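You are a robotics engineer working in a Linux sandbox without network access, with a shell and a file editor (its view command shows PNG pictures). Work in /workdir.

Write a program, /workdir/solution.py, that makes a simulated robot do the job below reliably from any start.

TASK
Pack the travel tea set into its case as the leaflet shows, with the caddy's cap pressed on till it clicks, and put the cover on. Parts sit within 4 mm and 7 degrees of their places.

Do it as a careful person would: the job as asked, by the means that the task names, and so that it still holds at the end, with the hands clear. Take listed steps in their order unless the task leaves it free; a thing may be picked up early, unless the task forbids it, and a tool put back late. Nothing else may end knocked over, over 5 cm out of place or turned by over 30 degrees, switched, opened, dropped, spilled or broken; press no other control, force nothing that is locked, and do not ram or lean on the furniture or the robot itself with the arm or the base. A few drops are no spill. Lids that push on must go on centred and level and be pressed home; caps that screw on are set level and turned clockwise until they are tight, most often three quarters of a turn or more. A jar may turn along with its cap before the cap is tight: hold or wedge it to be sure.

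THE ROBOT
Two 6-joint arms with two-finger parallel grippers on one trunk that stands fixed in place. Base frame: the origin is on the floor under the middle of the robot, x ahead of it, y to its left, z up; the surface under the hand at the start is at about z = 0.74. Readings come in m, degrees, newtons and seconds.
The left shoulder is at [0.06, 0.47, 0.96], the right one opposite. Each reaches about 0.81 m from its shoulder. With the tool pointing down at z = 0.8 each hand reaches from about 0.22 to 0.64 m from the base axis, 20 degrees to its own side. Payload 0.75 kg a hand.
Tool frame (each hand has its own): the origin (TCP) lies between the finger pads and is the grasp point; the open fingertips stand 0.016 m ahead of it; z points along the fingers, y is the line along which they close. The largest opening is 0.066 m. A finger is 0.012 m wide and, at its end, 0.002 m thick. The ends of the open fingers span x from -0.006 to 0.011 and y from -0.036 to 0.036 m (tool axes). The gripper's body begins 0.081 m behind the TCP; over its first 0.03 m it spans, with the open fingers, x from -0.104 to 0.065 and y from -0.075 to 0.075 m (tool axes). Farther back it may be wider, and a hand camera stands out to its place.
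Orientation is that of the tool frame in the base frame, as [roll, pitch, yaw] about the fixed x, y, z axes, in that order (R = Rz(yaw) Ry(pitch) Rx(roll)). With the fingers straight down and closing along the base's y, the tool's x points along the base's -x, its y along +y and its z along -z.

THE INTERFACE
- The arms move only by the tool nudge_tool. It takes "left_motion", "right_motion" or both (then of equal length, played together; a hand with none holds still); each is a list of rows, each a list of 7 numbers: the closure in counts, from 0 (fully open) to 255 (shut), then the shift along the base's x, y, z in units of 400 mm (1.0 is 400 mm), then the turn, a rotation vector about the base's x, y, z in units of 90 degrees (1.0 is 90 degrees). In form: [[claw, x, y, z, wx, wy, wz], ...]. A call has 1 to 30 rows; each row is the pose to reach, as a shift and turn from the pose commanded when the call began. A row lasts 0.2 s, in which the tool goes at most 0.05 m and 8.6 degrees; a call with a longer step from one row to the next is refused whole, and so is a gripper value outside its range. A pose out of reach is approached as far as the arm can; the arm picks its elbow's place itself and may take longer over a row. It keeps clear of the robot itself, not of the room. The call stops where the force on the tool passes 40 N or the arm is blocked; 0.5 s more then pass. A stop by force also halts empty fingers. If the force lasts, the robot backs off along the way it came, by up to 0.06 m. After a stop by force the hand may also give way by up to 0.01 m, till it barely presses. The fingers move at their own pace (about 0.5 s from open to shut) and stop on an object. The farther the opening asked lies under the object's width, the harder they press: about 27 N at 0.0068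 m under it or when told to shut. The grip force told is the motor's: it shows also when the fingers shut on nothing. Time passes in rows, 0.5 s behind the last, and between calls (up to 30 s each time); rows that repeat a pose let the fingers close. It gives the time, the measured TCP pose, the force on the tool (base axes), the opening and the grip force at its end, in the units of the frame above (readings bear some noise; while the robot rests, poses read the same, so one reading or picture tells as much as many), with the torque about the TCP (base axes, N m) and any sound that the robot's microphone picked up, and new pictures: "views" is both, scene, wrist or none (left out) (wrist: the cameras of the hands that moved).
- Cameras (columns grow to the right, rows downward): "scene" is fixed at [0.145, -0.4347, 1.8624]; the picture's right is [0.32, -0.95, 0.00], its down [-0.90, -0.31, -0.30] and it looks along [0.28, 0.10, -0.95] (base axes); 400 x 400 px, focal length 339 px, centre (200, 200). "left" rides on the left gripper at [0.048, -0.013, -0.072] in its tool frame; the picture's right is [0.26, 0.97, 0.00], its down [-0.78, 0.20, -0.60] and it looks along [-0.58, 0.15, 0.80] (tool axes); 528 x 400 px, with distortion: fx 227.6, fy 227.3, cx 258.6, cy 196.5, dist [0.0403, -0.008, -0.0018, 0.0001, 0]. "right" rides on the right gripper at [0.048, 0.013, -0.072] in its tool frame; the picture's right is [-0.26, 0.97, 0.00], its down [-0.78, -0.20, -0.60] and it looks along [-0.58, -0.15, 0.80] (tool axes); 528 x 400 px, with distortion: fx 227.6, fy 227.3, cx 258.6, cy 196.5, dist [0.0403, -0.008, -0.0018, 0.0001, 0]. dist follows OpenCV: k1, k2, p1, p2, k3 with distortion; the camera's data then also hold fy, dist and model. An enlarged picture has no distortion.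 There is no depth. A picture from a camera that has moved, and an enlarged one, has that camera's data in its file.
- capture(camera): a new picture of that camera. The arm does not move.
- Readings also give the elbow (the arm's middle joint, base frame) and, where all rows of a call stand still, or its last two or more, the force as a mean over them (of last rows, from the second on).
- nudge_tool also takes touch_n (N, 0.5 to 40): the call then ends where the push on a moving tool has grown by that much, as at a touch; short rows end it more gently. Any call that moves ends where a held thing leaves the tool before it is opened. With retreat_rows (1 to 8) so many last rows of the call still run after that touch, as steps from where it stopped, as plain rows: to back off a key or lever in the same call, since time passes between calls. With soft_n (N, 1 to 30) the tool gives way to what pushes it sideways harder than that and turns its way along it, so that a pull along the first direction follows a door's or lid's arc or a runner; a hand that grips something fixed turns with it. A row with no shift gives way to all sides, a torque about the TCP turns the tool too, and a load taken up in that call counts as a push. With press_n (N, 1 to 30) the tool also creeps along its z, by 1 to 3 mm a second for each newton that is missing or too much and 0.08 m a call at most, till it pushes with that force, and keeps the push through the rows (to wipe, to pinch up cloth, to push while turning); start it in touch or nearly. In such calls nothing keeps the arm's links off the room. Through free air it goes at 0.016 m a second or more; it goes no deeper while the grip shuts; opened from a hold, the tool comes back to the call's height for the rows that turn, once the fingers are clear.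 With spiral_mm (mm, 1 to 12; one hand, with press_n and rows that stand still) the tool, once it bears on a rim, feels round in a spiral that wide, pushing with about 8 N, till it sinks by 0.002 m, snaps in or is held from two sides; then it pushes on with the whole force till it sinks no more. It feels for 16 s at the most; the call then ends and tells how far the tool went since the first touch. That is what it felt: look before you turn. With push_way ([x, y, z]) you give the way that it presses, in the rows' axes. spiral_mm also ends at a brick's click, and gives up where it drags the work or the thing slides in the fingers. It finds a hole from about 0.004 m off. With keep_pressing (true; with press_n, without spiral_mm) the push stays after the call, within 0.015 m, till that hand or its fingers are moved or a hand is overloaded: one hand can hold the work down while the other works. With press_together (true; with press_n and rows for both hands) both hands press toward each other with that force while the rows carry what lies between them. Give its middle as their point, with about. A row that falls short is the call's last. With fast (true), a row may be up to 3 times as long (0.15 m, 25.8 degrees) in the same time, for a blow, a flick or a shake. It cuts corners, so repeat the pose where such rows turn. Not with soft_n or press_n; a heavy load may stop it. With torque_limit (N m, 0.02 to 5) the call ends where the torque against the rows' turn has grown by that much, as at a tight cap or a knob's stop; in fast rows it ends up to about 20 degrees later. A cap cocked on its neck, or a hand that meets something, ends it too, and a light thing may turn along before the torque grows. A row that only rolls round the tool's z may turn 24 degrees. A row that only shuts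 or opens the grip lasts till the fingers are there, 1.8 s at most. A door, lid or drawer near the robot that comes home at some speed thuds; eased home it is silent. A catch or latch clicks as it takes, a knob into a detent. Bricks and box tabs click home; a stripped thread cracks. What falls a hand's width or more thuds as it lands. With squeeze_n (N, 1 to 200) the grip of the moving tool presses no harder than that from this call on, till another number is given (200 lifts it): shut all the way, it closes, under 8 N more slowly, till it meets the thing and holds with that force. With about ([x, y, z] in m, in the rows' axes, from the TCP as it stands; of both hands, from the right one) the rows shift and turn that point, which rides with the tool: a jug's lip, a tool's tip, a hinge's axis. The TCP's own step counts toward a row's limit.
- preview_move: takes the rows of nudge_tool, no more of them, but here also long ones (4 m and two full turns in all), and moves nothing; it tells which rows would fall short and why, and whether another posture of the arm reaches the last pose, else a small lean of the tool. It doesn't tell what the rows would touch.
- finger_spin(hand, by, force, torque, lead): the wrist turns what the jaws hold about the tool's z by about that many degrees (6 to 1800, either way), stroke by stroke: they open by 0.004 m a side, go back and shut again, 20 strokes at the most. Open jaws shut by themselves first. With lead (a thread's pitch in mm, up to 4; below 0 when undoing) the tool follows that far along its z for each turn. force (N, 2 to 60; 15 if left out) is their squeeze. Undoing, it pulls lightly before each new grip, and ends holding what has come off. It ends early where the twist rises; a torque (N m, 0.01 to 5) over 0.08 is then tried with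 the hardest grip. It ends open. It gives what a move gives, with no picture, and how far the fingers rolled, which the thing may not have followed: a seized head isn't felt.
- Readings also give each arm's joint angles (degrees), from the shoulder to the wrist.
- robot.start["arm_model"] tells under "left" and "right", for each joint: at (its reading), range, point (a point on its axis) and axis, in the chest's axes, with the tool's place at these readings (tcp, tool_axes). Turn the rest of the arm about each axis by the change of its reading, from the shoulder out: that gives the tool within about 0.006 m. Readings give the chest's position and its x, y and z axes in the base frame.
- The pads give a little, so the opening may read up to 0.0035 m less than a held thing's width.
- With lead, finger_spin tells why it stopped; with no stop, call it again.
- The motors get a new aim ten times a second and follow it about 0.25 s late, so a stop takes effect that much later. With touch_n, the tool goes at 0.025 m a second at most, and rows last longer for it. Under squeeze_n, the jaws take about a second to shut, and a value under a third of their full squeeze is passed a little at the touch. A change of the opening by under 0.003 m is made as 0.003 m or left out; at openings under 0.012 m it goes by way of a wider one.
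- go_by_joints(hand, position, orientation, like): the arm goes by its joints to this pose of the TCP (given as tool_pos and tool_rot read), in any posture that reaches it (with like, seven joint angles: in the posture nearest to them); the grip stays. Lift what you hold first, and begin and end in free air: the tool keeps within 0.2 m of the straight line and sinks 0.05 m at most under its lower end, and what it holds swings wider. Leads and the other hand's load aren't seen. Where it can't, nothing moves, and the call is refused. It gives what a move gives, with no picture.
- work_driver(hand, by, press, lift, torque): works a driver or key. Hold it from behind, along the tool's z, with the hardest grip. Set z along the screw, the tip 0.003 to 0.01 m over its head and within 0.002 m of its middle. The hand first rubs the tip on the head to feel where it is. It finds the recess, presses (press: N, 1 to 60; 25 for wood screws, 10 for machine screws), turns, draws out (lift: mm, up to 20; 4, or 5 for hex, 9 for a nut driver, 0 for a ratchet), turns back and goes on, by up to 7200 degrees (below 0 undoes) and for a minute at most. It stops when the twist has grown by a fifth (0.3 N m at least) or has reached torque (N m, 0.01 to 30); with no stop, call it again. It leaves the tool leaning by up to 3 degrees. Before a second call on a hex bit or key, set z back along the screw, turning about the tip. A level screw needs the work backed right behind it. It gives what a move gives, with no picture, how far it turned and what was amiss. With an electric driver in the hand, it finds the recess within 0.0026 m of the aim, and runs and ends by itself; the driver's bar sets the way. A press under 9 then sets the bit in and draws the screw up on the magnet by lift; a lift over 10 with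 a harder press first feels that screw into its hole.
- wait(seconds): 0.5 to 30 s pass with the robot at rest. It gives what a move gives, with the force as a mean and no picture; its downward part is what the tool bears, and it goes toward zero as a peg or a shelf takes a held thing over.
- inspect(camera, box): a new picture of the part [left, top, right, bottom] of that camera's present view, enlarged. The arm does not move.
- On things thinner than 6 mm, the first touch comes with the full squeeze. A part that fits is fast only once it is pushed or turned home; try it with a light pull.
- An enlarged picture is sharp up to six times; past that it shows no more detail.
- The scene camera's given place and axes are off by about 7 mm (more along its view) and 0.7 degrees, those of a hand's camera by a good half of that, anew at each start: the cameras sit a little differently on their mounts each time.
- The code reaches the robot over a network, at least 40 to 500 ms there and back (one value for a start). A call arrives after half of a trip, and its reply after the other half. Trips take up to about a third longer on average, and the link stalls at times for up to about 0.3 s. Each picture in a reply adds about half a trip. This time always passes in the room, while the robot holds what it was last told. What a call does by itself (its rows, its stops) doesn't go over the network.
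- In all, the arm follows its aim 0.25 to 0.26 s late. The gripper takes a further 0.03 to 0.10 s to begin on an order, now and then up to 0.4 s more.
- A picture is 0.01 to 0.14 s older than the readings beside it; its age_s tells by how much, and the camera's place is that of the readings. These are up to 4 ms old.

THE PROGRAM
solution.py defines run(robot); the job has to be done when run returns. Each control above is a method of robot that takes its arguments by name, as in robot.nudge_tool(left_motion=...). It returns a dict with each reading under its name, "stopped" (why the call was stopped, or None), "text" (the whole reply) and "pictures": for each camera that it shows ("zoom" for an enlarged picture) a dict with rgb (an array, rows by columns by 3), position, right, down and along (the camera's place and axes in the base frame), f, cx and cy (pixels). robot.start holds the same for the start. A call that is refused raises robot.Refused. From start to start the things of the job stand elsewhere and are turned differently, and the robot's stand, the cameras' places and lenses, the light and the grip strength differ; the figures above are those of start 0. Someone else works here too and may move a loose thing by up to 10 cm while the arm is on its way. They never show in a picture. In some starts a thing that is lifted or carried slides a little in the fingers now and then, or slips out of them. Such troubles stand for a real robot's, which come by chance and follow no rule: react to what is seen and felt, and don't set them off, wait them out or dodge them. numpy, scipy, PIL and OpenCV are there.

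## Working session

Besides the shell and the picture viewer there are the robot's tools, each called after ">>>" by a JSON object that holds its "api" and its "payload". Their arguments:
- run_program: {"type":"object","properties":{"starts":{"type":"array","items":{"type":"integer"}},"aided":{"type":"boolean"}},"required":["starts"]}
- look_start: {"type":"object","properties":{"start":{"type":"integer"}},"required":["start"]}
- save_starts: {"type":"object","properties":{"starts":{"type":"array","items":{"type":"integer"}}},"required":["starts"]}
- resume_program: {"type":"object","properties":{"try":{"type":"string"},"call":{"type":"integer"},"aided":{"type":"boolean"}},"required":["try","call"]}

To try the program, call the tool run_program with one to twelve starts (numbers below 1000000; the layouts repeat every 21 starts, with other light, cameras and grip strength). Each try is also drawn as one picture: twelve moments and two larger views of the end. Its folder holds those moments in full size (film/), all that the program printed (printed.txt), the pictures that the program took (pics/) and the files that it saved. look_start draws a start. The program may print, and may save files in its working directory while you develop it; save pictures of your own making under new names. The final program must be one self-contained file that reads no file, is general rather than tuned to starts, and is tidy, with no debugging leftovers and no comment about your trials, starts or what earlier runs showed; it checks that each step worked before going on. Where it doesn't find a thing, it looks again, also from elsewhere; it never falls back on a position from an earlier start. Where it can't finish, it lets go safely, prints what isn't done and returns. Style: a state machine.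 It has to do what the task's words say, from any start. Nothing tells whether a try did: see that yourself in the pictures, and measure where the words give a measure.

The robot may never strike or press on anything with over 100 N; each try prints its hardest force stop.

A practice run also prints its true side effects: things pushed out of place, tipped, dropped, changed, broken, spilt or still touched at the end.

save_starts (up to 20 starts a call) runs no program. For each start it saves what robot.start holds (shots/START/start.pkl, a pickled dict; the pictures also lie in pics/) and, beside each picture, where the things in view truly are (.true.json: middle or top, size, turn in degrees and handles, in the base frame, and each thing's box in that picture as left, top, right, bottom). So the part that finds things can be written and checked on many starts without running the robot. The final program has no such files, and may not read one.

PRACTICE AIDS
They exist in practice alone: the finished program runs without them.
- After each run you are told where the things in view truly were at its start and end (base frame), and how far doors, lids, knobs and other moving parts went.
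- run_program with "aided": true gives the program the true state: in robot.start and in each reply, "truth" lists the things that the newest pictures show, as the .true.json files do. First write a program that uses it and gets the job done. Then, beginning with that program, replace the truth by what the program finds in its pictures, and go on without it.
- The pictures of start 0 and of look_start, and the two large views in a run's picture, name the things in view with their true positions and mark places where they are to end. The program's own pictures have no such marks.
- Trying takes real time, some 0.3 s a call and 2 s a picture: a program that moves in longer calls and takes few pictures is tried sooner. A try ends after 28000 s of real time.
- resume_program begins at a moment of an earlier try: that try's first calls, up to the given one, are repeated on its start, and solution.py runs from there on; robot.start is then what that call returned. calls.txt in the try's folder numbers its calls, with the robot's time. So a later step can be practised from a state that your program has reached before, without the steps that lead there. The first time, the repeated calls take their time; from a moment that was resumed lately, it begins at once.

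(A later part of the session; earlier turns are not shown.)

```bash
cd /workdir && cat src/h_job.py
```

```text
# ---------------------------------------------------------------- the job

# Hand poses for a look at the whole worktop: x, y, z, azimuth and tilt of the fingers.
VIEWPOINTS = {
    "left": [(0.33, 0.25, 1.03, 0, -10), (0.44, 0.26, 1.00, -20, -20), (0.52, 0.30, 0.97, -10, 5),
             (0.44, 0.24, 0.99, 55, -5), (0.40, 0.13, 0.99, -5, -15), (0.32, 0.05, 1.02, -10, -10),
             (0.50, 0.12, 0.96, -38, 12), (0.35, 0.09, 1.00, -52, -10), (0.44, 0.22, 0.98, -115, -5)],
    "right": [(0.46, -0.58, 1.03, -20, -15), (0.34, -0.54, 1.07, 0, -10), (0.43, -0.28, 1.01, -50, -5),
              (0.33, -0.22, 1.03, 0, -10), (0.42, -0.23, 1.00, 30, -20), (0.34, -0.09, 1.00, 52, -10),
              (0.48, -0.12, 0.96, 40, 12), (0.43, -0.25, 0.98, 115, -5)]}
STEPS = [["scoop"], [name for name in PARTS if "cup" in name], ["pot", "pitcher", "caddy"], ["cap"], ["infuser"], ["lid"], ["cover"]]


class Job:
    """The state machine: each state is a method that returns the next state, or None at the end."""

    def __init__(self, robot):
        self.arms, self.refused = [Arm(robot, hand) for hand in HANDS], robot.Refused
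        self.scene, self.tries, self.done = Scene(self.arms), collections.Counter(), []
        self.arm, self.name, self.leg = self.arms[0], None, None
        # While a thing is held: the tool's pose in its frame as last seen, and as when it last lay firm.
        self.grip = self.grasped = None

    def run(self):
        state = self.survey
        while state:
            state = self.step(state)
        left = [name for name in SEATS if name not in self.done]
        print("Not done: " + ", ".join(left) if left else "The set is packed and covered.")

    def step(self, state):
        try:
            return state()
        except (Blocked, self.refused):
            self.tries["blocked"] += 1
            return self.recover if self.tries["blocked"] < 15 else self.finish if self.tries["blocked"] < 18 else None

    # -------- the thing in hand

    @property
    def body(self):
        return self.scene.bodies[self.name]

    @property
    def parent(self):
        """What the thing is about to be set on, unless that is a free spot."""
        return SEATS[self.name][0] if self.leg.goal is None else None

    @property
    def depth(self):
        """How far the thing has to go in."""
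        return SEATS[self.name][2] * MM if self.parent else 0.0

    def holding(self):
        return abs(self.arm.width + 1.5 * MM - HOLDS[self.name][2]) < 5 * MM

    def slid(self):
        """Whether the grip is no longer the one that the leg was planned for."""
        change = log6(inv(self.leg.grip) @ self.grip)
        return norm(change[:3]) > 7 * MM or norm(change[3:]) > 6 * DEG

    def rest(self):
        """The pose in which the thing is to be left."""
        planned = self.leg.leave @ inv(self.leg.grip)
        if not self.parent:
            return planned
        seat = self.scene.seat(self.name)
        if self.body.shape.round:
            return pose(levelled(planned)[:3, :3], seat[:3, 3])
        return max(equivalents(self.name, seat, self.arm), key=lambda T: T[:3, 0] @ planned[:3, 0])

    def aim(self, height):
        """The tool pose that holds the thing at a height over its place."""
        return shifted(self.rest(), height * UP) @ self.grip

    def gap(self):
        """How far the highest point of the thing's foot is from being down."""
        off = inv(self.rest()) @ self.arm.tool @ inv(self.grip)
        return off[2, 3] + norm(off[2, :2] * self.body.shape.corners[-1, :2])

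    # -------- moving and looking

    def cloud(self):
        """Points on the working hand and on what it holds."""
        cloud = hand_cloud(self.arm.width)
        return cloud if self.grip is None else np.r_[cloud, load_cloud(self.body.shape, self.grip)]

    def lift(self):
        """Take the working hand up till it clears all that stands on the table."""
        T = raised(self.arm.tool, self.cloud())
        if T[2, 3] > self.arm.tool[2, 3] + 3 * MM:
            self.arm.follow(self.arm.solve(self.arm.drawn_in(between(self.arm.tool, T, 9)))[0])

    def travel(self, T):
        """Take the working hand over everything to a tool pose, or to above it."""
        self.lift()
        cloud, bodies = self.cloud(), self.scene.others(None if self.grip is None else self.name)
        self.arm.follow(route(self.arm, self.arm.drawn_in(raised(T, cloud)), cloud, bodies))

    def park(self, arm):
        self.arm, side = arm, arm.side
        T = pose(pointing(side * 45 * DEG), arm.given_base[:3, 3] + [0.21, side * 0.21, 0.08])
        if norm((arm.tool - T)[:3, 3]) > 0.06:
            self.travel(T)

    def use(self, arm, opening):
        """Get the other arm out of an arm's way, and open this one's fingers."""
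        self.park(self.arms[1 - self.arms.index(arm)])
        self.arm = arm
        if abs(arm.width - opening) > 2 * MM:
            self.lift()
            arm.grip(opening)

    def tour(self, count):
        """Take both hands to their viewpoints in turn, a little differently each time."""
        aside = (count + 1) % 3 - 1
        for arm in self.arms:
            self.use(arm, OPEN)
            for x, y, z, azimuth, tilt in VIEWPOINTS[arm.hand]:
                self.travel(pose(pointing((azimuth + 12 * aside) * DEG, tilt * DEG), (x, y + 0.03 * aside, z)))
                yield arm

    def look(self, focus=None):
        """Update the scene and the grip from a new shot. Returns the shot and the fits made in it."""
        shot, scene = self.arm.look(), self.scene
        shot.mask_fingers()
        if self.grip is None:
            return shot, scene.observe(shot, None, focus)
        fit, slid = in_hand(shot, self.name, self.grasped, scene.others(self.name) if self.name in PARTS else ())
        fits = {self.name: fit} if fit.support > 0.6 else {}
        self.grip = inv(fit.T) @ shot.tool if fits else self.grip
        self.grasped = self.grip if slid else self.grasped
        scene.put(self.name, shot.tool @ inv(self.grip))
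        fits.update(scene.observe(shot, self.name, focus))
        shot.mask(self.body.shape, shot.tool @ inv(self.grip))
        return shot, fits

    def confirm(self, name):
        """Look at a thing; if it does not show where it should, look for it round about. Returns
        whether it is still within a few millimetres and degrees of where it was taken to be."""
        before = self.scene.bodies[name].T
        shot, fits = self.look(name)
        if name not in fits:
            self.scene.find([shot], [name], around(before[:3, 3], 0.13))
        change = self.scene.bodies[name].T - before
        turned = change[:3, 2] if SHAPES[name].round else change[:3, :3] * 0.7
        return name not in self.scene.lost and norm(change[:3, 3]) < 0.012 and norm(turned) < 8 * DEG

    def push(self, T):
        """Press down at a tool pose, harder and harder till the cap snaps home, and ease off."""
        for depth in np.arange(3, 31, 3) * MM:
            if "snap" in self.arm.heard or self.arm.push > 26:
                break
            self.arm.follow(self.arm.solve(shifted(T, -depth * UP)[None])[0], learn=0)
        self.arm.straight(self.arm.tool, learn=0)

    # -------- states

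    def survey(self):
        """Find everything from all viewpoints."""
        self.scene = Scene(self.arms)
        self.scene.survey([arm.look() for arm in self.tour(self.tries["survey"])])
        self.tries["survey"] += 1
        return self.select if "case" in self.scene.bodies else self.survey if self.tries["survey"] < 3 else self.finish

    def select(self):
        """Choose the next thing in the leaflet's order, and how to take it."""
        scene, tries = self.scene, self.tries
        step = next(filter(None, ([name for name in step if name not in self.done] for step in STEPS)), [])
        for name in ("case", *SEATS) if step else ():
            if name in scene.lost and tries["search", name] < (6 if name in ("case", *step) else 2):
                self.name = name
                return self.search
        ready = [name for name in step if name not in scene.lost and tries[name] < 9]
        if not ready or "case" in scene.lost:
            return self.finish
        for name in ready:
            if scene.seated(name):
                self.name = name
                return self.accept
        self.leg = plan(scene, self.arms, self.name) if self.name in ready else None
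        self.leg = self.leg or min(filter(None, (plan(scene, self.arms, name) for name in ready)),
                                   key=lambda leg: leg.cost, default=None)
        self.name = self.leg.name if self.leg else ready[0]
        tries[self.name] += 1
        if not self.leg:
            return self.make_room
        return self.preview if self.parent in PARTS or self.name == "cover" else self.approach

    def make_room(self):
        """No grip will do: look at the thing afresh, and the next time move a neighbour away."""
        scene, places = self.scene, np.array([self.body.middle, self.scene.seat(self.name)[:3, 3]])
        self.tries["room"] += 1
        if self.tries["room"] % 2:
            scene.lost.add(self.name)
            return self.select
        apart = {body.name: norm(places - body.middle, axis=1).min()
                 for body in scene.others(self.name, *scene.packed) if body.name in PARTS}
        near = sorted((name for name in apart if apart[name] < 0.15), key=apart.get)
        self.leg = next(filter(None, (plan(scene, self.arms, name, aside=True) for name in near)), None)
        self.name = self.leg.name if self.leg else self.name
        return self.approach if self.leg else self.select

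    def search(self):
        """Look for a lost thing round where it was, and every other time from all viewpoints."""
        scene, name, shots = self.scene, self.name, []
        self.tries["search", name] += 1
        if name in scene.bodies and self.tries["search", name] % 2:
            point = self.body.middle * [1, 1, 0] + (TABLE + 0.02) * UP
            options = {arm: outlooks(arm, point, scene.others()) for arm in self.arms}
            self.use(min(options, key=lambda arm: options[arm][1]), OPEN)
            for T in options[self.arm][0]:
                self.travel(T)
                shots.append(self.look()[0])
            area = around(point, 0.16)
        else:
            shots = [self.look()[0] for _ in self.tour(self.tries["search", name] // 2)]
            area = AREAS.get(name, WORKTOP)
        scene.find(shots, scene.lost.intersection(PARTS) if name in PARTS else [name], area)
        if name not in scene.lost:
            self.tries["search", name] += self.tries["search", name] % 2
        return self.select

    def preview(self):
        """Look at a seat that the thing will hide, from where the hand will be."""
        self.use(self.leg.arm, OPEN)
        self.travel(shifted(self.leg.leave, (self.depth + 0.02) * UP))
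        if not self.confirm("case"):
            return self.select
        if self.parent != "case":
            self.look(self.parent)
        return self.approach

    def approach(self):
        """Bring the open fingers round the thing, looking at it on the way."""
        leg, arm, (_, depth, _, opening) = self.leg, self.leg.arm, HOLDS[self.name]
        hold = inv(leg.origin) @ leg.take

        def take():
            if not self.body.shape.round:
                return self.body.T @ hold
            swing = Rotation.from_rotvec(np.cross(leg.origin[:3, 2], self.body.T[:3, 2])).as_matrix()
            return pose(swing @ leg.origin[:3, :3], self.body.T[:3, 3]) @ hold

        self.use(arm, opening)
        self.travel(backed(take(), BACK_OFF))
        for by in (BACK_OFF, 0.03):
            arm.straight(arm.drawn_in(backed(take(), by)))
            if not self.confirm(self.name):
                return self.select
        leg.take, leg.origin = take(), self.body.T
        arm.settle(backed(leg.take, depth + 0.01), 1.2 * MM)
        return self.grasp if arm.settle(leg.take, 1.8 * MM, learn=4.5 * MM) < 4.5 * MM else self.withdraw

    def grasp(self):
        grip = pinched(self.name, self.leg.grip @ inv(self.leg.take) @ self.arm.tool)
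        self.arm.grip(0.0)
        if not self.holding():
            self.arm.grip(HOLDS[self.name][3])
            return self.withdraw
        self.grip = self.grasped = grip
        return self.carry

    def withdraw(self):
        """Back off from a grasp that did not come about."""
        self.arm.straight(self.arm.drawn_in(backed(self.arm.tool, BACK_OFF)), learn=0)
        self.confirm(self.name)
        return self.select

    def carry(self):
        """Lift the thing, see how it lies in the fingers, and take it over its place."""
        self.lift()
        self.look()
        if self.slid():
            self.leg = diverted(self.scene, self.leg, self.grip, aside=False)
        self.travel(self.aim(0.0))
        return self.line_up if self.holding() else self.recover

    def line_up(self):
        """Bring the thing down to just over its place by eye."""
        arm, scene, before = self.arm, self.scene, self.scene.bodies["case"].T
        for height in (22 * MM, 7 * MM, None) if self.parent else (12 * MM, None):
            shot, fits = self.look("case" if self.parent else None)
            if self.parent and "case" in scene.strays:
                scene.find([shot], ["case"], around(before[:3, 3], 0.13))
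            if self.parent and ("case" in scene.lost or self.name not in fits):
                return self.retry
            if self.slid() or norm((scene.bodies["case"].T - before)[:3, 3]) > 0.012:
                self.leg = diverted(scene, self.leg, self.grip, aside=False)
                return self.carry
            if height:
                arm.straight(arm.drawn_in(self.aim(self.depth + height)))
        return self.insert if self.parent else self.set_down

    def set_down(self):
        """Lower the thing onto a free spot till it stands."""
        for height in (6 * MM, -1.5 * MM):
            self.arm.straight(self.aim(height), 0.004, learn=0)
            if self.arm.tool[2, 3] > self.aim(height)[2, 3] + 4 * MM:
                break
        return self.release

    def insert(self):
        """Lower the thing into its seat. Where it meets a rim, circle on that to find the way in."""
        arm, depth = self.arm, self.depth
        arm.heard = ""
        arm.settle(self.aim(depth + 3.5 * MM), 0.9 * MM)
        for radius in (0.0, 1.7, 3.2):
            entry = self.aim(max(depth - 7 * MM, -2 * MM))
            if radius:
                arm.follow(arm.solve(pose(None, circle(radius, 0, 14)[:, :3]) @ entry)[0], learn=0)
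            arm.straight(entry, 0.004, learn=0)
            if self.gap() < depth - 3 * MM:
                arm.straight(self.aim(-2 * MM), 0.004, learn=0)
                self.look()
                if self.gap() < max(2.8 * MM, 0.35 * depth):
                    if self.name == "cap":
                        self.push(self.aim(0.0))
                    return self.release
        return self.release if "snap" in arm.heard else self.retry

    def retry(self):
        """The thing has not gone in: try again, and every third time set it aside for a new grip."""
        self.tries["retry", self.name] += 1
        if self.tries["retry", self.name] % 3 == 0 or "case" in self.scene.lost:
            self.leg = diverted(self.scene, self.leg, self.grip, aside=True)
        return self.carry

    def release(self):
        arm = self.arm
        self.scene.put(self.name, arm.tool @ inv(self.grip))
        if not self.parent:
            self.scene.enter(self.name, self.scene.flat(self.name, self.body.T) if self.name == "scoop" else self.body.T)
        arm.straight(arm.tool, learn=0)
        self.grip = None
        arm.grip(min(HOLDS[self.name][2] + LET_GO, OPEN))
        arm.straight(arm.drawn_in(backed(arm.tool, 0.05)), 0.008, learn=0)
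        return self.check

    def check(self):
        """See where the thing has come to rest."""
        self.confirm(self.name)
        if self.name == "cap" and "snap" in self.arm.heard:
            self.scene.put(self.name, self.scene.seat(self.name))
        return self.select

    def accept(self):
        """A thing sits where it belongs. The cap also has to have snapped home."""
        if self.name == "cap" and not any("snap" in arm.heard for arm in self.arms) and self.tries["press"] < 2:
            return self.press
        self.scene.pack(self.name)
        self.done.append(self.name)
        return self.select

    def press(self):
        """Push the cap home with the shut fingertips."""
        arm, R = self.leg.arm, self.leg.leave[:3, :3]
        corner = np.array([PAD_X - 5.1 * np.clip(R[2, 0] / 0.1, -1, 1), 0.0, TIP]) * MM
        touch = pose(R, apply(self.body.T, self.body.shape.height * UP) - R @ corner)
        self.tries["press"] += 1
        self.use(arm, 0.0)
        self.travel(shifted(touch, 0.02 * UP))
        arm.settle(shifted(touch, 5 * MM * UP), 1.2 * MM)
        self.push(touch)
        arm.straight(arm.drawn_in(shifted(touch, 0.04 * UP)), learn=0)
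        arm.grip(OPEN)
        return self.check

    def recover(self):
        """After a stop: rise, and go on with what is in the hand, or look for what has left it."""
        if self.grip is not None and not self.holding():
            self.scene.put(self.name, self.arm.tool @ inv(self.grip))
            self.scene.lost.add(self.name)
            self.grip = None
        self.lift()
        if self.grip is not None:
            return self.retry
        return self.select if "case" in self.scene.bodies else self.survey

    def finish(self):
        """Put back whatever is still held, and take both hands clear."""
        if self.grip is not None:
            self.travel(self.leg.take)
            self.arm.straight(self.leg.take, 0.006, learn=0)
            self.grip = None
            self.arm.grip(OPEN)
        for arm in sorted(self.arms, key=lambda arm: arm is not self.arm):
            self.park(arm)


def run(robot):
    Job(robot).run()
```

```bash
cd /workdir && cat src/f_find.py src/d_map.py
```

```text
# ---------------------------------------------------------------- finding and tracking things

TABLE = 0.74
WORKTOP = ((0.24, 0.76), (-0.45, 0.46))
AREAS = {"case": ((0.3, 0.7), (-0.5, 0.2)), "board": ((0.35, 0.65), (-0.15, 0.42)), "cover": ((0.3, 0.7), (-0.85, -0.25)),
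         "basket": ((0.46, 0.66), (0.15, 0.75)), "leaflet": ((0.68, 0.9), (-0.5, 0.1))}
SHAPES = {"case": CASE, "board": BOARD, "cover": COVER, "basket": BASKET, "leaflet": LEAFLET, **PARTS}
STANDING, ASKEW = spread(15, 0.15, 15, rise=0.3), spread(15, 15)


def yaws(step, span=(0, 360)):
    return turn(2, np.arange(*span, step) * DEG)


def lattice(area, step, z, rotations=np.eye(3)[None]):
    """Poses on a grid over ranges of x and y, with each of some rotations."""
    places = np.stack(np.meshgrid(*(np.arange(*span, step) for span in area), [z]), -1).reshape(-1, 1, 3)
    return pose(rotations, places).reshape(-1, 4, 4)


def around(point, reach):
    return [(point[k] - reach, point[k] + reach) for k in (0, 1)]


def peaks(shots, patches, poses, count, apart, others=()):
    """The poses that agree best with the shots' colours and lie well apart, each nudged to its best."""
    score, result = likeness(shots, patches, poses), []
    step = spread(0.12 * apart / MM, 0.0, 4.0, 0.0)
    while len(result) < count and score.max(initial=0) > 0.1:
        T = poses[score.argmax()]
        score[norm(poses[:, :2, 3] - T[:2, 3], axis=1) < apart] = 0
        trials = pose(None, T[:3, 3]) @ exp6(Fit.DRAWS[::8] * step) @ pose(T[:3, :3])
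        fine = likeness(shots, patches, trials, others)
        result.append((fine.max(), trials[fine.argmax()]))
    return sorted(result, key=lambda entry: -entry[0])


def viewers(shots, shape, T, count):
    """Up to so many of the shots that show a shape best."""
    points = apply(T, shape.points[::max(1, len(shape.points) // 40)])
    merit = [shot.shows(points).mean() / norm(shot.camera[:3, 3] - points.mean(0)) for shot in shots]
    return [shots[i] for i in np.argsort(merit)[::-1][:count] if merit[i] > 0.3]


def toppled(shape, R):
    """How a part rests when tipped over by a rotation: its pose over the origin, and its patches."""
    rest = pose(R, np.r_[-(R @ shape.middle)[:2], -(shape.points @ R[2]).min()])
    ring = circle(1.0, 0.0, 20)[:, :3] / MM
    reach = (apply(rest, shape.points) @ ring.T).max(0)[:, None] + 8 * MM
    patches = [(points, normals, (paints[0] + " lit",)) for points, normals, paints in shape.patches[-2::-1]]
    if not shape.round:
        patches = [(points, normals @ R, paints) for points, normals, paints in shape.patches[:-1]]
    return rest, patches + [(apply(inv(rest), reach * ring), unit(ring + 0.3 * UP) @ R, GROUND)]


def pinched(name, grip):
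    """A grip (the tool's pose in a thing's frame) once the fingers have centred and squared the thing."""
    T = inv(grip)
    if not SHAPES[name].round:
        T = pose(turn(2, np.arctan(T[0, 1] / T[1, 1]))) @ T
    return inv(shifted(T, [0.0, -apply(T, apply(grip, TIP * MM * UP) * [1, 0, 1])[1], 0.0]))


def in_hand(shot, name, grip, others):
    """A fit of a held thing, and whether it has slid from a grip: it can only do so between the pads."""
    shape, start = SHAPES[name], shot.tool @ inv(grip)
    pads = shot.tool @ pose(None, (PAD_X * MM, 0.0, 0.012))
    firm = Fit([shot], shape, start, np.r_[1.2 * MM, 0.4 * MM, 1.2 * MM, 1.2 * DEG, 1.5 * DEG, 0.5 * DEG], others, pads)
    best, loose = firm, np.r_[3 * MM, 0.5 * MM, 3 * MM, 3 * DEG, 5 * DEG, 0.5 * DEG]
    for slide, angle in itertools.product((0, 6, 12), (0, -10, 10, -22, 22)):
        if best.support < 0.85 or not (slide or angle):
            slid = pads @ pose(turn(1, angle * DEG), slide * MM * UP) @ inv(pads) @ start
            best = max(best, Fit([shot], shape, slid, loose, others, pads), key=lambda fit: fit.support)
    return (best, True) if best.support > max(firm.support + 0.07, 0.7) else (firm, False)


class Scene:
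    """The bodies in the room, kept up to date from every picture."""

    def __init__(self, arms):
        self.map, self.shapes, self.bodies, self.packed = Map(arms), dict(SHAPES), {}, {}
        self.lost, self.strays = set(), set()

    def others(self, *names):
        """The bodies whose places are known, but for those named. With the case goes what is in it."""
        gone = self.lost.union(names)
        gone.update(self.packed if "case" in gone else ())
        return [body for name, body in self.bodies.items() if name not in gone]

    def seat(self, name):
        """The pose in which a thing belongs."""
        parent, place, _ = SEATS[name]
        return levelled(self.bodies[parent].T) @ pose(None, np.array(place) * MM)

    def awaited(self, name):
        """Whether a thing has a seat that is ready for it."""
        return name in SEATS and SEATS[name][0] in ("case", *self.packed) and "case" in self.bodies

    def seated(self, name):
        """Whether a thing is down in its seat. It cannot sit too deep, however it may look."""
        shape, off = SHAPES[name], inv(self.seat(name)) @ self.bodies[name].T
        miss = apply(off, shape.middle) - shape.middle
        return (name not in self.lost and norm(miss[:2]) < 3.8 * MM and miss[2] < 3.2 * MM
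                and lean(off) < 6 * DEG and (shape.round or abs(off[2, 0]) < 1.7 * DEG))

    def pack(self, name):
        """From now on a thing rides with the case, upright and within the play of its seat."""
        body, seat = self.bodies[name], self.seat(name)
        miss = (apply(body.T, body.shape.height * UP) - seat[:3, 3]) * [1, 1, 0]
        T = pose(levelled(body.T)[:3, :3], seat[:3, 3] + unit(miss) * min(norm(miss), 1.4 * MM))
        self.packed[name] = inv(levelled(self.bodies["case"].T)) @ T
        self.shapes["case"] = self.bodies["case"].shape = filled(self.packed)
        self.carry_along()

    def level(self, points):
        """The height of the table, the board or the case at some places."""
        level = np.full(points.shape[:-1], TABLE)
        for body in self.others(*PARTS, "cover", "basket", "leaflet"):
            level[body.gap(points * [1, 1, 0] + (TABLE + 4 * MM) * UP) < 0] = TABLE + body.shape.height
        return level

    def flat(self, name, T):
        """The pose in which a thing would stand upright at a pose's place."""
        place = apply(T, SHAPES[name].middle)
        place[2] = self.level(place) if name in PARTS else TABLE
        if self.awaited(name) and norm(place[:2] - self.seat(name)[:2, 3]) < 5 * MM:
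            place[2] = self.seat(name)[2, 3]
        return pose(levelled(T)[:3, :3] if SHAPES[name].round else turn(2, heading(T)), place)

    def put(self, name, T, sigma=ASKEW):
        """Take a body to be at a pose, whatever was known of it."""
        body = self.bodies.setdefault(name, Body(name, self.shapes[name], T))
        body.T = T
        self.map.assume(body, sigma)
        self.lost.discard(name)

    def enter(self, name, T):
        """Put a body flat on the ground if it nearly is so, and else as it is."""
        flat = self.flat(name, T)
        if lean(T) < 6 * DEG and abs(flat[2, 3] - T[2, 3]) < 3.5 * MM:
            self.put(name, flat, STANDING)
        else:
            self.put(name, T)
        self.carry_along()

    def carry_along(self):
        for name, place in self.packed.items():
            self.put(name, self.bodies["case"].T @ place, spread(1.0, 0.3, 5, rise=0.5))

    def sightings(self, shots, sigma, names):
        """Fit the named bodies in each shot, near where they are taken to be."""
        result = []
        for name in names:
            body = self.bodies[name]
            for shot in viewers(shots, body.shape, body.T, 6 if name in PARTS else len(shots)):
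                fit = Fit([shot], body.shape, body.T, sigma, self.others(name))
                if fit.support > 0.55 and fit.count > 30:
                    result.append(sighting(shot, body, fit))
        return result

    def find_cameras(self, shots):
        """Find how each camera sits on its hand, from the fingers' edges."""
        found = []
        for shot in shots:
            fit = max((Fit([shot], shot.fingers, shot.camera @ inv(mount), spread(6, 0.45))
                       for mount in (shot.arm.mount, shot.arm.given_mount)), key=lambda fit: fit.support)
            if fit.support > 0.75:
                fit.information *= 0.2
                found.append(sighting(shot, None, fit))
                self.map.solve(found)
        self.map.solve(found, keep=True)
        for shot in shots:
            shot.mask_fingers()

    def find_landmark(self, shots, name, twin):
        """Find the case or the board while the arms' readings are still some degrees off.
        Its twin is the turn after which it looks much the same."""
        shape, options = SHAPES[name], []
        for _, found in peaks(shots, shape.patches, lattice(AREAS[name], 0.025, TABLE, yaws(12)), 1, 0.08):
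            for T in (found, found @ pose(turn(2, twin))):
                fits = []
                near = lattice(around(T[:3, 3], 0.045), 0.013, TABLE, T[:3, :3] @ yaws(6, (-12, 13)))
                for shot in viewers(shots, shape, T, 8):
                    for _, start in peaks([shot], shape.patches, near, 1, 0.05):
                        fit = Fit([shot], shape, Fit([shot], shape, start, spread(8, 3.5, rise=15)).T, spread(4, 2, rise=8))
                        if fit.support > 0.6 and fit.count > 60:
                            fits.append((shot, fit))
                options.append((sum(fit.count * (fit.support - 0.5) for _, fit in fits), T, fits))
        _, T, fits = max(options, key=lambda option: option[0], default=(0, None, []))
        if fits:
            self.enter(name, T)
        return [sighting(shot, self.bodies[name], fit) for shot, fit in fits]

    def judge(self, shots, name, T):
        """A thing's pose near a guess, with a score from its edges and colours.
        It is taken to stand flat unless a tilted pose fits clearly better."""
        shape, others = self.shapes[name], self.others(name)
        shots, tipped = viewers(shots, shape, T, 5), shape.round and lean(T) > 35 * DEG
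        patches = toppled(shape, T[:3, :3])[1] if tipped else shape.patches

        def rated(start, sigma, trust, patches=patches):
            fit = Fit(shots, shape, start, sigma, others)
            merit = trust * fit.support * (fit.support > 0.5) * likeness(shots, patches, fit.T[None], others)[0]
            return merit, fit.support, fit.T

        if not shape.outlines and not len(shape.edges):
            return likeness(shots, patches, T[None], others)[0], T
        flat = self.flat(name, T)
        options = [] if tipped else [rated(flat, spread(15 if name == "basket" else 5, 0.3, 6, rise=0.7), 1.0)]
        if name == "scoop" and options[0][1] < 0.85:
            for roll in (0, -20, 20, -42, 42, 180):
                rest, rolled = toppled(shape, turn(0, roll * DEG))
                options.append(rated(flat @ rest, spread(3, 3, 5, rise=2), 0.9 - abs(roll) / 1500, rolled))
        elif shape.round and (tipped or options[0][1] < 0.8):
            middle = pose(None, shape.middle)
            for draws in Fit.DRAWS.reshape(-1, 4, 6).swapaxes(0, 1):
                trials = T @ middle @ exp6(draws * spread(4, 12, 4)) @ inv(middle)
                options.append(rated(trials[likeness(shots, patches, trials).argmax()], spread(2.5, 6), 0.87))
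            options.append(rated(max(options, key=lambda option: option[0])[2], spread(1.5, 4), 0.87))
        return max(options, key=lambda option: option[0])[::2]

    def candidates(self, shots, name, area, tilt):
        """Likely poses of a thing within an area, standing or tipped over, each with its score."""
        shape, result = self.shapes[name], []
        rest, patches = toppled(shape, turn(0, tilt)) if tilt else (np.eye(4), shape.patches)
        if name in PARTS:
            rotations = yaws(360) if shape.round and tilt in (0, np.pi) else yaws(20 if shape.round else 12)
            poses, apart = lattice(area, 0.01 if tilt else 0.007, TABLE + 4 * MM, rotations), 0.03
            if name in self.bodies:
                poses[:, 2, 3] = np.maximum(self.level(poses[:, :3, 3]), poses[:, 2, 3])
            for body in self.others(name, "board"):
                poses = poses[body.gap(poses[:, :3, 3] + 10 * MM * UP) > (20 if body.name == "leaflet" else 6) * MM]
        else:
            poses, apart = lattice(area, 0.02, TABLE, yaws(10)), 0.06
        for score, T in peaks(shots, patches, poses @ rest, 8 if tilt else 4, apart, self.others(name)):
            if score > max([0.25] + [entry[0] for entry in result]):
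                result.append((*self.judge(shots, name, T), name))
        return result

    def find(self, shots, names, area):
        """Look for things where they were or belong, and then all over an area, standing and lying."""
        names, found = list(names), []
        self.lost.update(names)
        for name in filter(self.bodies.get, names):
            last = self.bodies[name].T
            guesses = [last] + ([pose(levelled(last)[:3, :3], self.seat(name)[:3, 3])] if self.awaited(name) else [])
            found += [(*self.judge(shots, name, T), name) for T in guesses]
        for tilts, needed in (((), 0.6), ((0,), 0.42), ((55,), 0.42), ((90, 180), 0.3)):
            found += [entry for name in names for tilt in tilts if SHAPES[name].round or not tilt
                      for entry in self.candidates(shots, name, area, tilt * DEG)]
            for score, T, name in sorted(found, key=lambda entry: -entry[0]):
                middle, rivals = apply(T, SHAPES[name].middle), self.others("board", "case", *self.packed)
                if name in names and score > needed and all(body.gap(middle) > 4 * MM for body in rivals):
                    self.enter(name, T)
                    names.remove(name)

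    def survey(self, shots):
        """Calibrate the arms on the case and the board, and find everything else."""
        self.find_cameras(shots)
        self.map.solve(self.find_landmark(shots, "case", np.pi) + self.find_landmark(shots, "board", np.pi / 2))
        if "case" not in self.bodies:
            return
        for sigma in (spread(6, 1.5), spread(3, 1.0)):
            self.map.solve(self.sightings(shots, sigma, list(self.bodies)))
        for name in ("cover", "basket", "leaflet"):
            self.find(shots, [name], AREAS[name])
        self.find(shots, PARTS, WORKTOP)
        for sigma, keep in ((spread(2.5, 1.5), False), (spread(1.5, 1.0), True)):
            self.map.solve(self.sightings(shots, sigma, [body.name for body in self.others("basket", "leaflet")]), keep)

    def observe(self, shot, held, focus):
        """Bring the map and the arm's calibration up to date with a shot, and return the fits made.
        The body in focus may have been nudged; any other that plainly is not where it should be is lost."""
        seen, fits, self.strays = [], {}, set()
        for body in self.others("basket", "leaflet", held, *(set(self.packed) - {focus})):
            if norm(body.middle - shot.camera[:3, 3]) < 0.3 + body.shape.size:
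                loose = body.name == focus and focus in PARTS and focus not in self.packed
                tries = [(spread(2.0, 0.8), shot.tool)] + [(spread(4, 4), None)] * loose
                fit = max((Fit([shot], body.shape, body.T, sigma, self.others(body.name), pivot) for sigma, pivot in tries),
                          key=lambda fit: fit.support)
                if fit.count > 30 and fit.support > 0.58 + 3 / fit.count:
                    seen.append(sighting(shot, body, fit))
                    fits[body.name] = fit
                elif fit.count > 30 and fit.support < 0.48 and body.name not in ("board", *self.packed):
                    self.strays.add(body.name)
        for _, body, there, information in seen:
            error = log6(inv(shot.camera @ there) @ body.T)
            if error @ inv(inv(information) + np.diag(spread(1.5, 2.0) ** 2)) @ error > 9:
                self.map.loosen(body, spread(5, 0.0, 3, rise=0.0))
            elif body.name == focus:
                self.map.loosen(body, spread(1.0, 0.0, 0.4, rise=0.0))
        self.map.solve(seen, keep=True)
        shot.arm.play = shot.play
        if focus in self.packed and focus in fits:
            self.pack(focus)
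        self.carry_along()
        for name in self.strays - {"case"}:
            if likeness([shot], self.shapes[name].patches[:-1], self.bodies[name].T[None], self.others(name))[0] < 0.2:
                self.lost.add(name)
        return fits


# ---------------------------------------------------------------- the map and the arms' calibration

JOINT_DOUBT = np.array([1.5, 0.7, 0.7, 3.5, 2.0, 2.0]) * DEG
MOUNT_DOUBT = spread(3.5, 0.45, rise=6.0)
BASE_DOUBT = np.array([5 * MM, 3 * MM, 2.5 * MM, 0.25 * DEG, 0.25 * DEG, 0.25 * DEG])
PLAY_DOUBT = np.array([0.05, 0.07, 0.08, 0.15, 0.15, 0.15]) * DEG
MODEL_DOUBT = spread(0.25, 0.15)


def sighting(shot, body, fit):
    """What a fit tells: a body's pose (or, for None, the hand's own) in the camera's frame, and its weight."""
    information = inv(inv(fit.information + 1e-3 * np.eye(6)) + np.diag(MODEL_DOUBT ** 2))
    return shot, body, inv(shot.camera) @ fit.T, information


class Map:
    """A filter over the arms' joint offsets, camera mounts and bases, and the bodies' poses.
    Each of these is a key (owner, attribute) with six numbers of doubt."""

    def __init__(self, arms):
        self.mean, self.doubt = {}, np.zeros((0, 0))
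        for arm in arms:
            for part, sigma in (("offset", JOINT_DOUBT), ("mount", MOUNT_DOUBT), ("base", BASE_DOUBT)):
                self.assume(arm, sigma, part)

    def assume(self, owner, sigma, part="T"):
        """Forget what was known of a key, and take its present value to be right within sigma."""
        self.mean[owner, part] = getattr(owner, part)
        self.doubt = np.pad(self.doubt, (0, 6 * len(self.mean) - len(self.doubt)))
        slot = 6 * list(self.mean).index((owner, part)) + np.arange(6)
        self.doubt[slot], self.doubt[:, slot] = 0.0, 0.0
        self.doubt[slot, slot] = sigma ** 2

    def loosen(self, body, sigma):
        """Allow for a body having moved by about sigma."""
        slot = 6 * list(self.mean).index((body, "T")) + np.arange(6)
        self.doubt[slot, slot] += sigma ** 2

    def solve(self, sightings, keep=False):
        """Robust least squares over some sightings. Only with keep do they count from now on."""
        shots = list(dict.fromkeys(entry[0] for entry in sightings))
        mean = {**self.mean, **{(shot, "play"): np.zeros(6) for shot in shots}}
        slot = {key: 6 * i + np.arange(6) for i, key in enumerate(mean)}
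        prior = block_diag(inv(self.doubt), *[np.diag(PLAY_DOUBT ** -2.0)] * len(shots))
        for _ in range(3):
            strayed = [log6(inv(value) @ getattr(*key)) if value.ndim == 2 else getattr(*key) - value
                       for key, value in mean.items()]
            H, g = prior.copy(), prior @ np.concatenate(strayed)
            chains = {shot: chain(shot.arm.base, shot.q + shot.arm.offset + shot.play) for shot in shots}
            for shot, body, seen, information in sightings:
                arm, (tool, axes, points) = shot.arm, chains[shot]
                camera, T = tool @ arm.mount, tool if body is None else body.T
                J = {(arm, "mount"): -frame_twists(camera, T)}
                if body is not None:
                    J[arm, "offset"] = J[shot, "play"] = -twists(axes, points, T)
                    J[arm, "base"], J[body, "T"] = -frame_twists(arm.base, T), np.eye(6)
                index, J = np.concatenate([slot[key] for key in J]), np.hstack(list(J.values()))
                error = log6(inv(camera @ seen) @ T)
                weight = information / np.sqrt(1 + error @ information @ error / 12)
                H[np.ix_(index, index)] += J.T @ weight @ J
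                g[index] += J.T @ weight @ error
            for key, step in zip(mean, -np.linalg.solve(H, g).reshape(-1, 6)):
                value = getattr(*key)
                setattr(*key, value @ exp6(step) if value.ndim == 2 else value + step)
        if keep:
            self.mean = {key: getattr(*key) for key in self.mean}
            self.doubt = inv(H)[:len(self.doubt), :len(self.doubt)]
```

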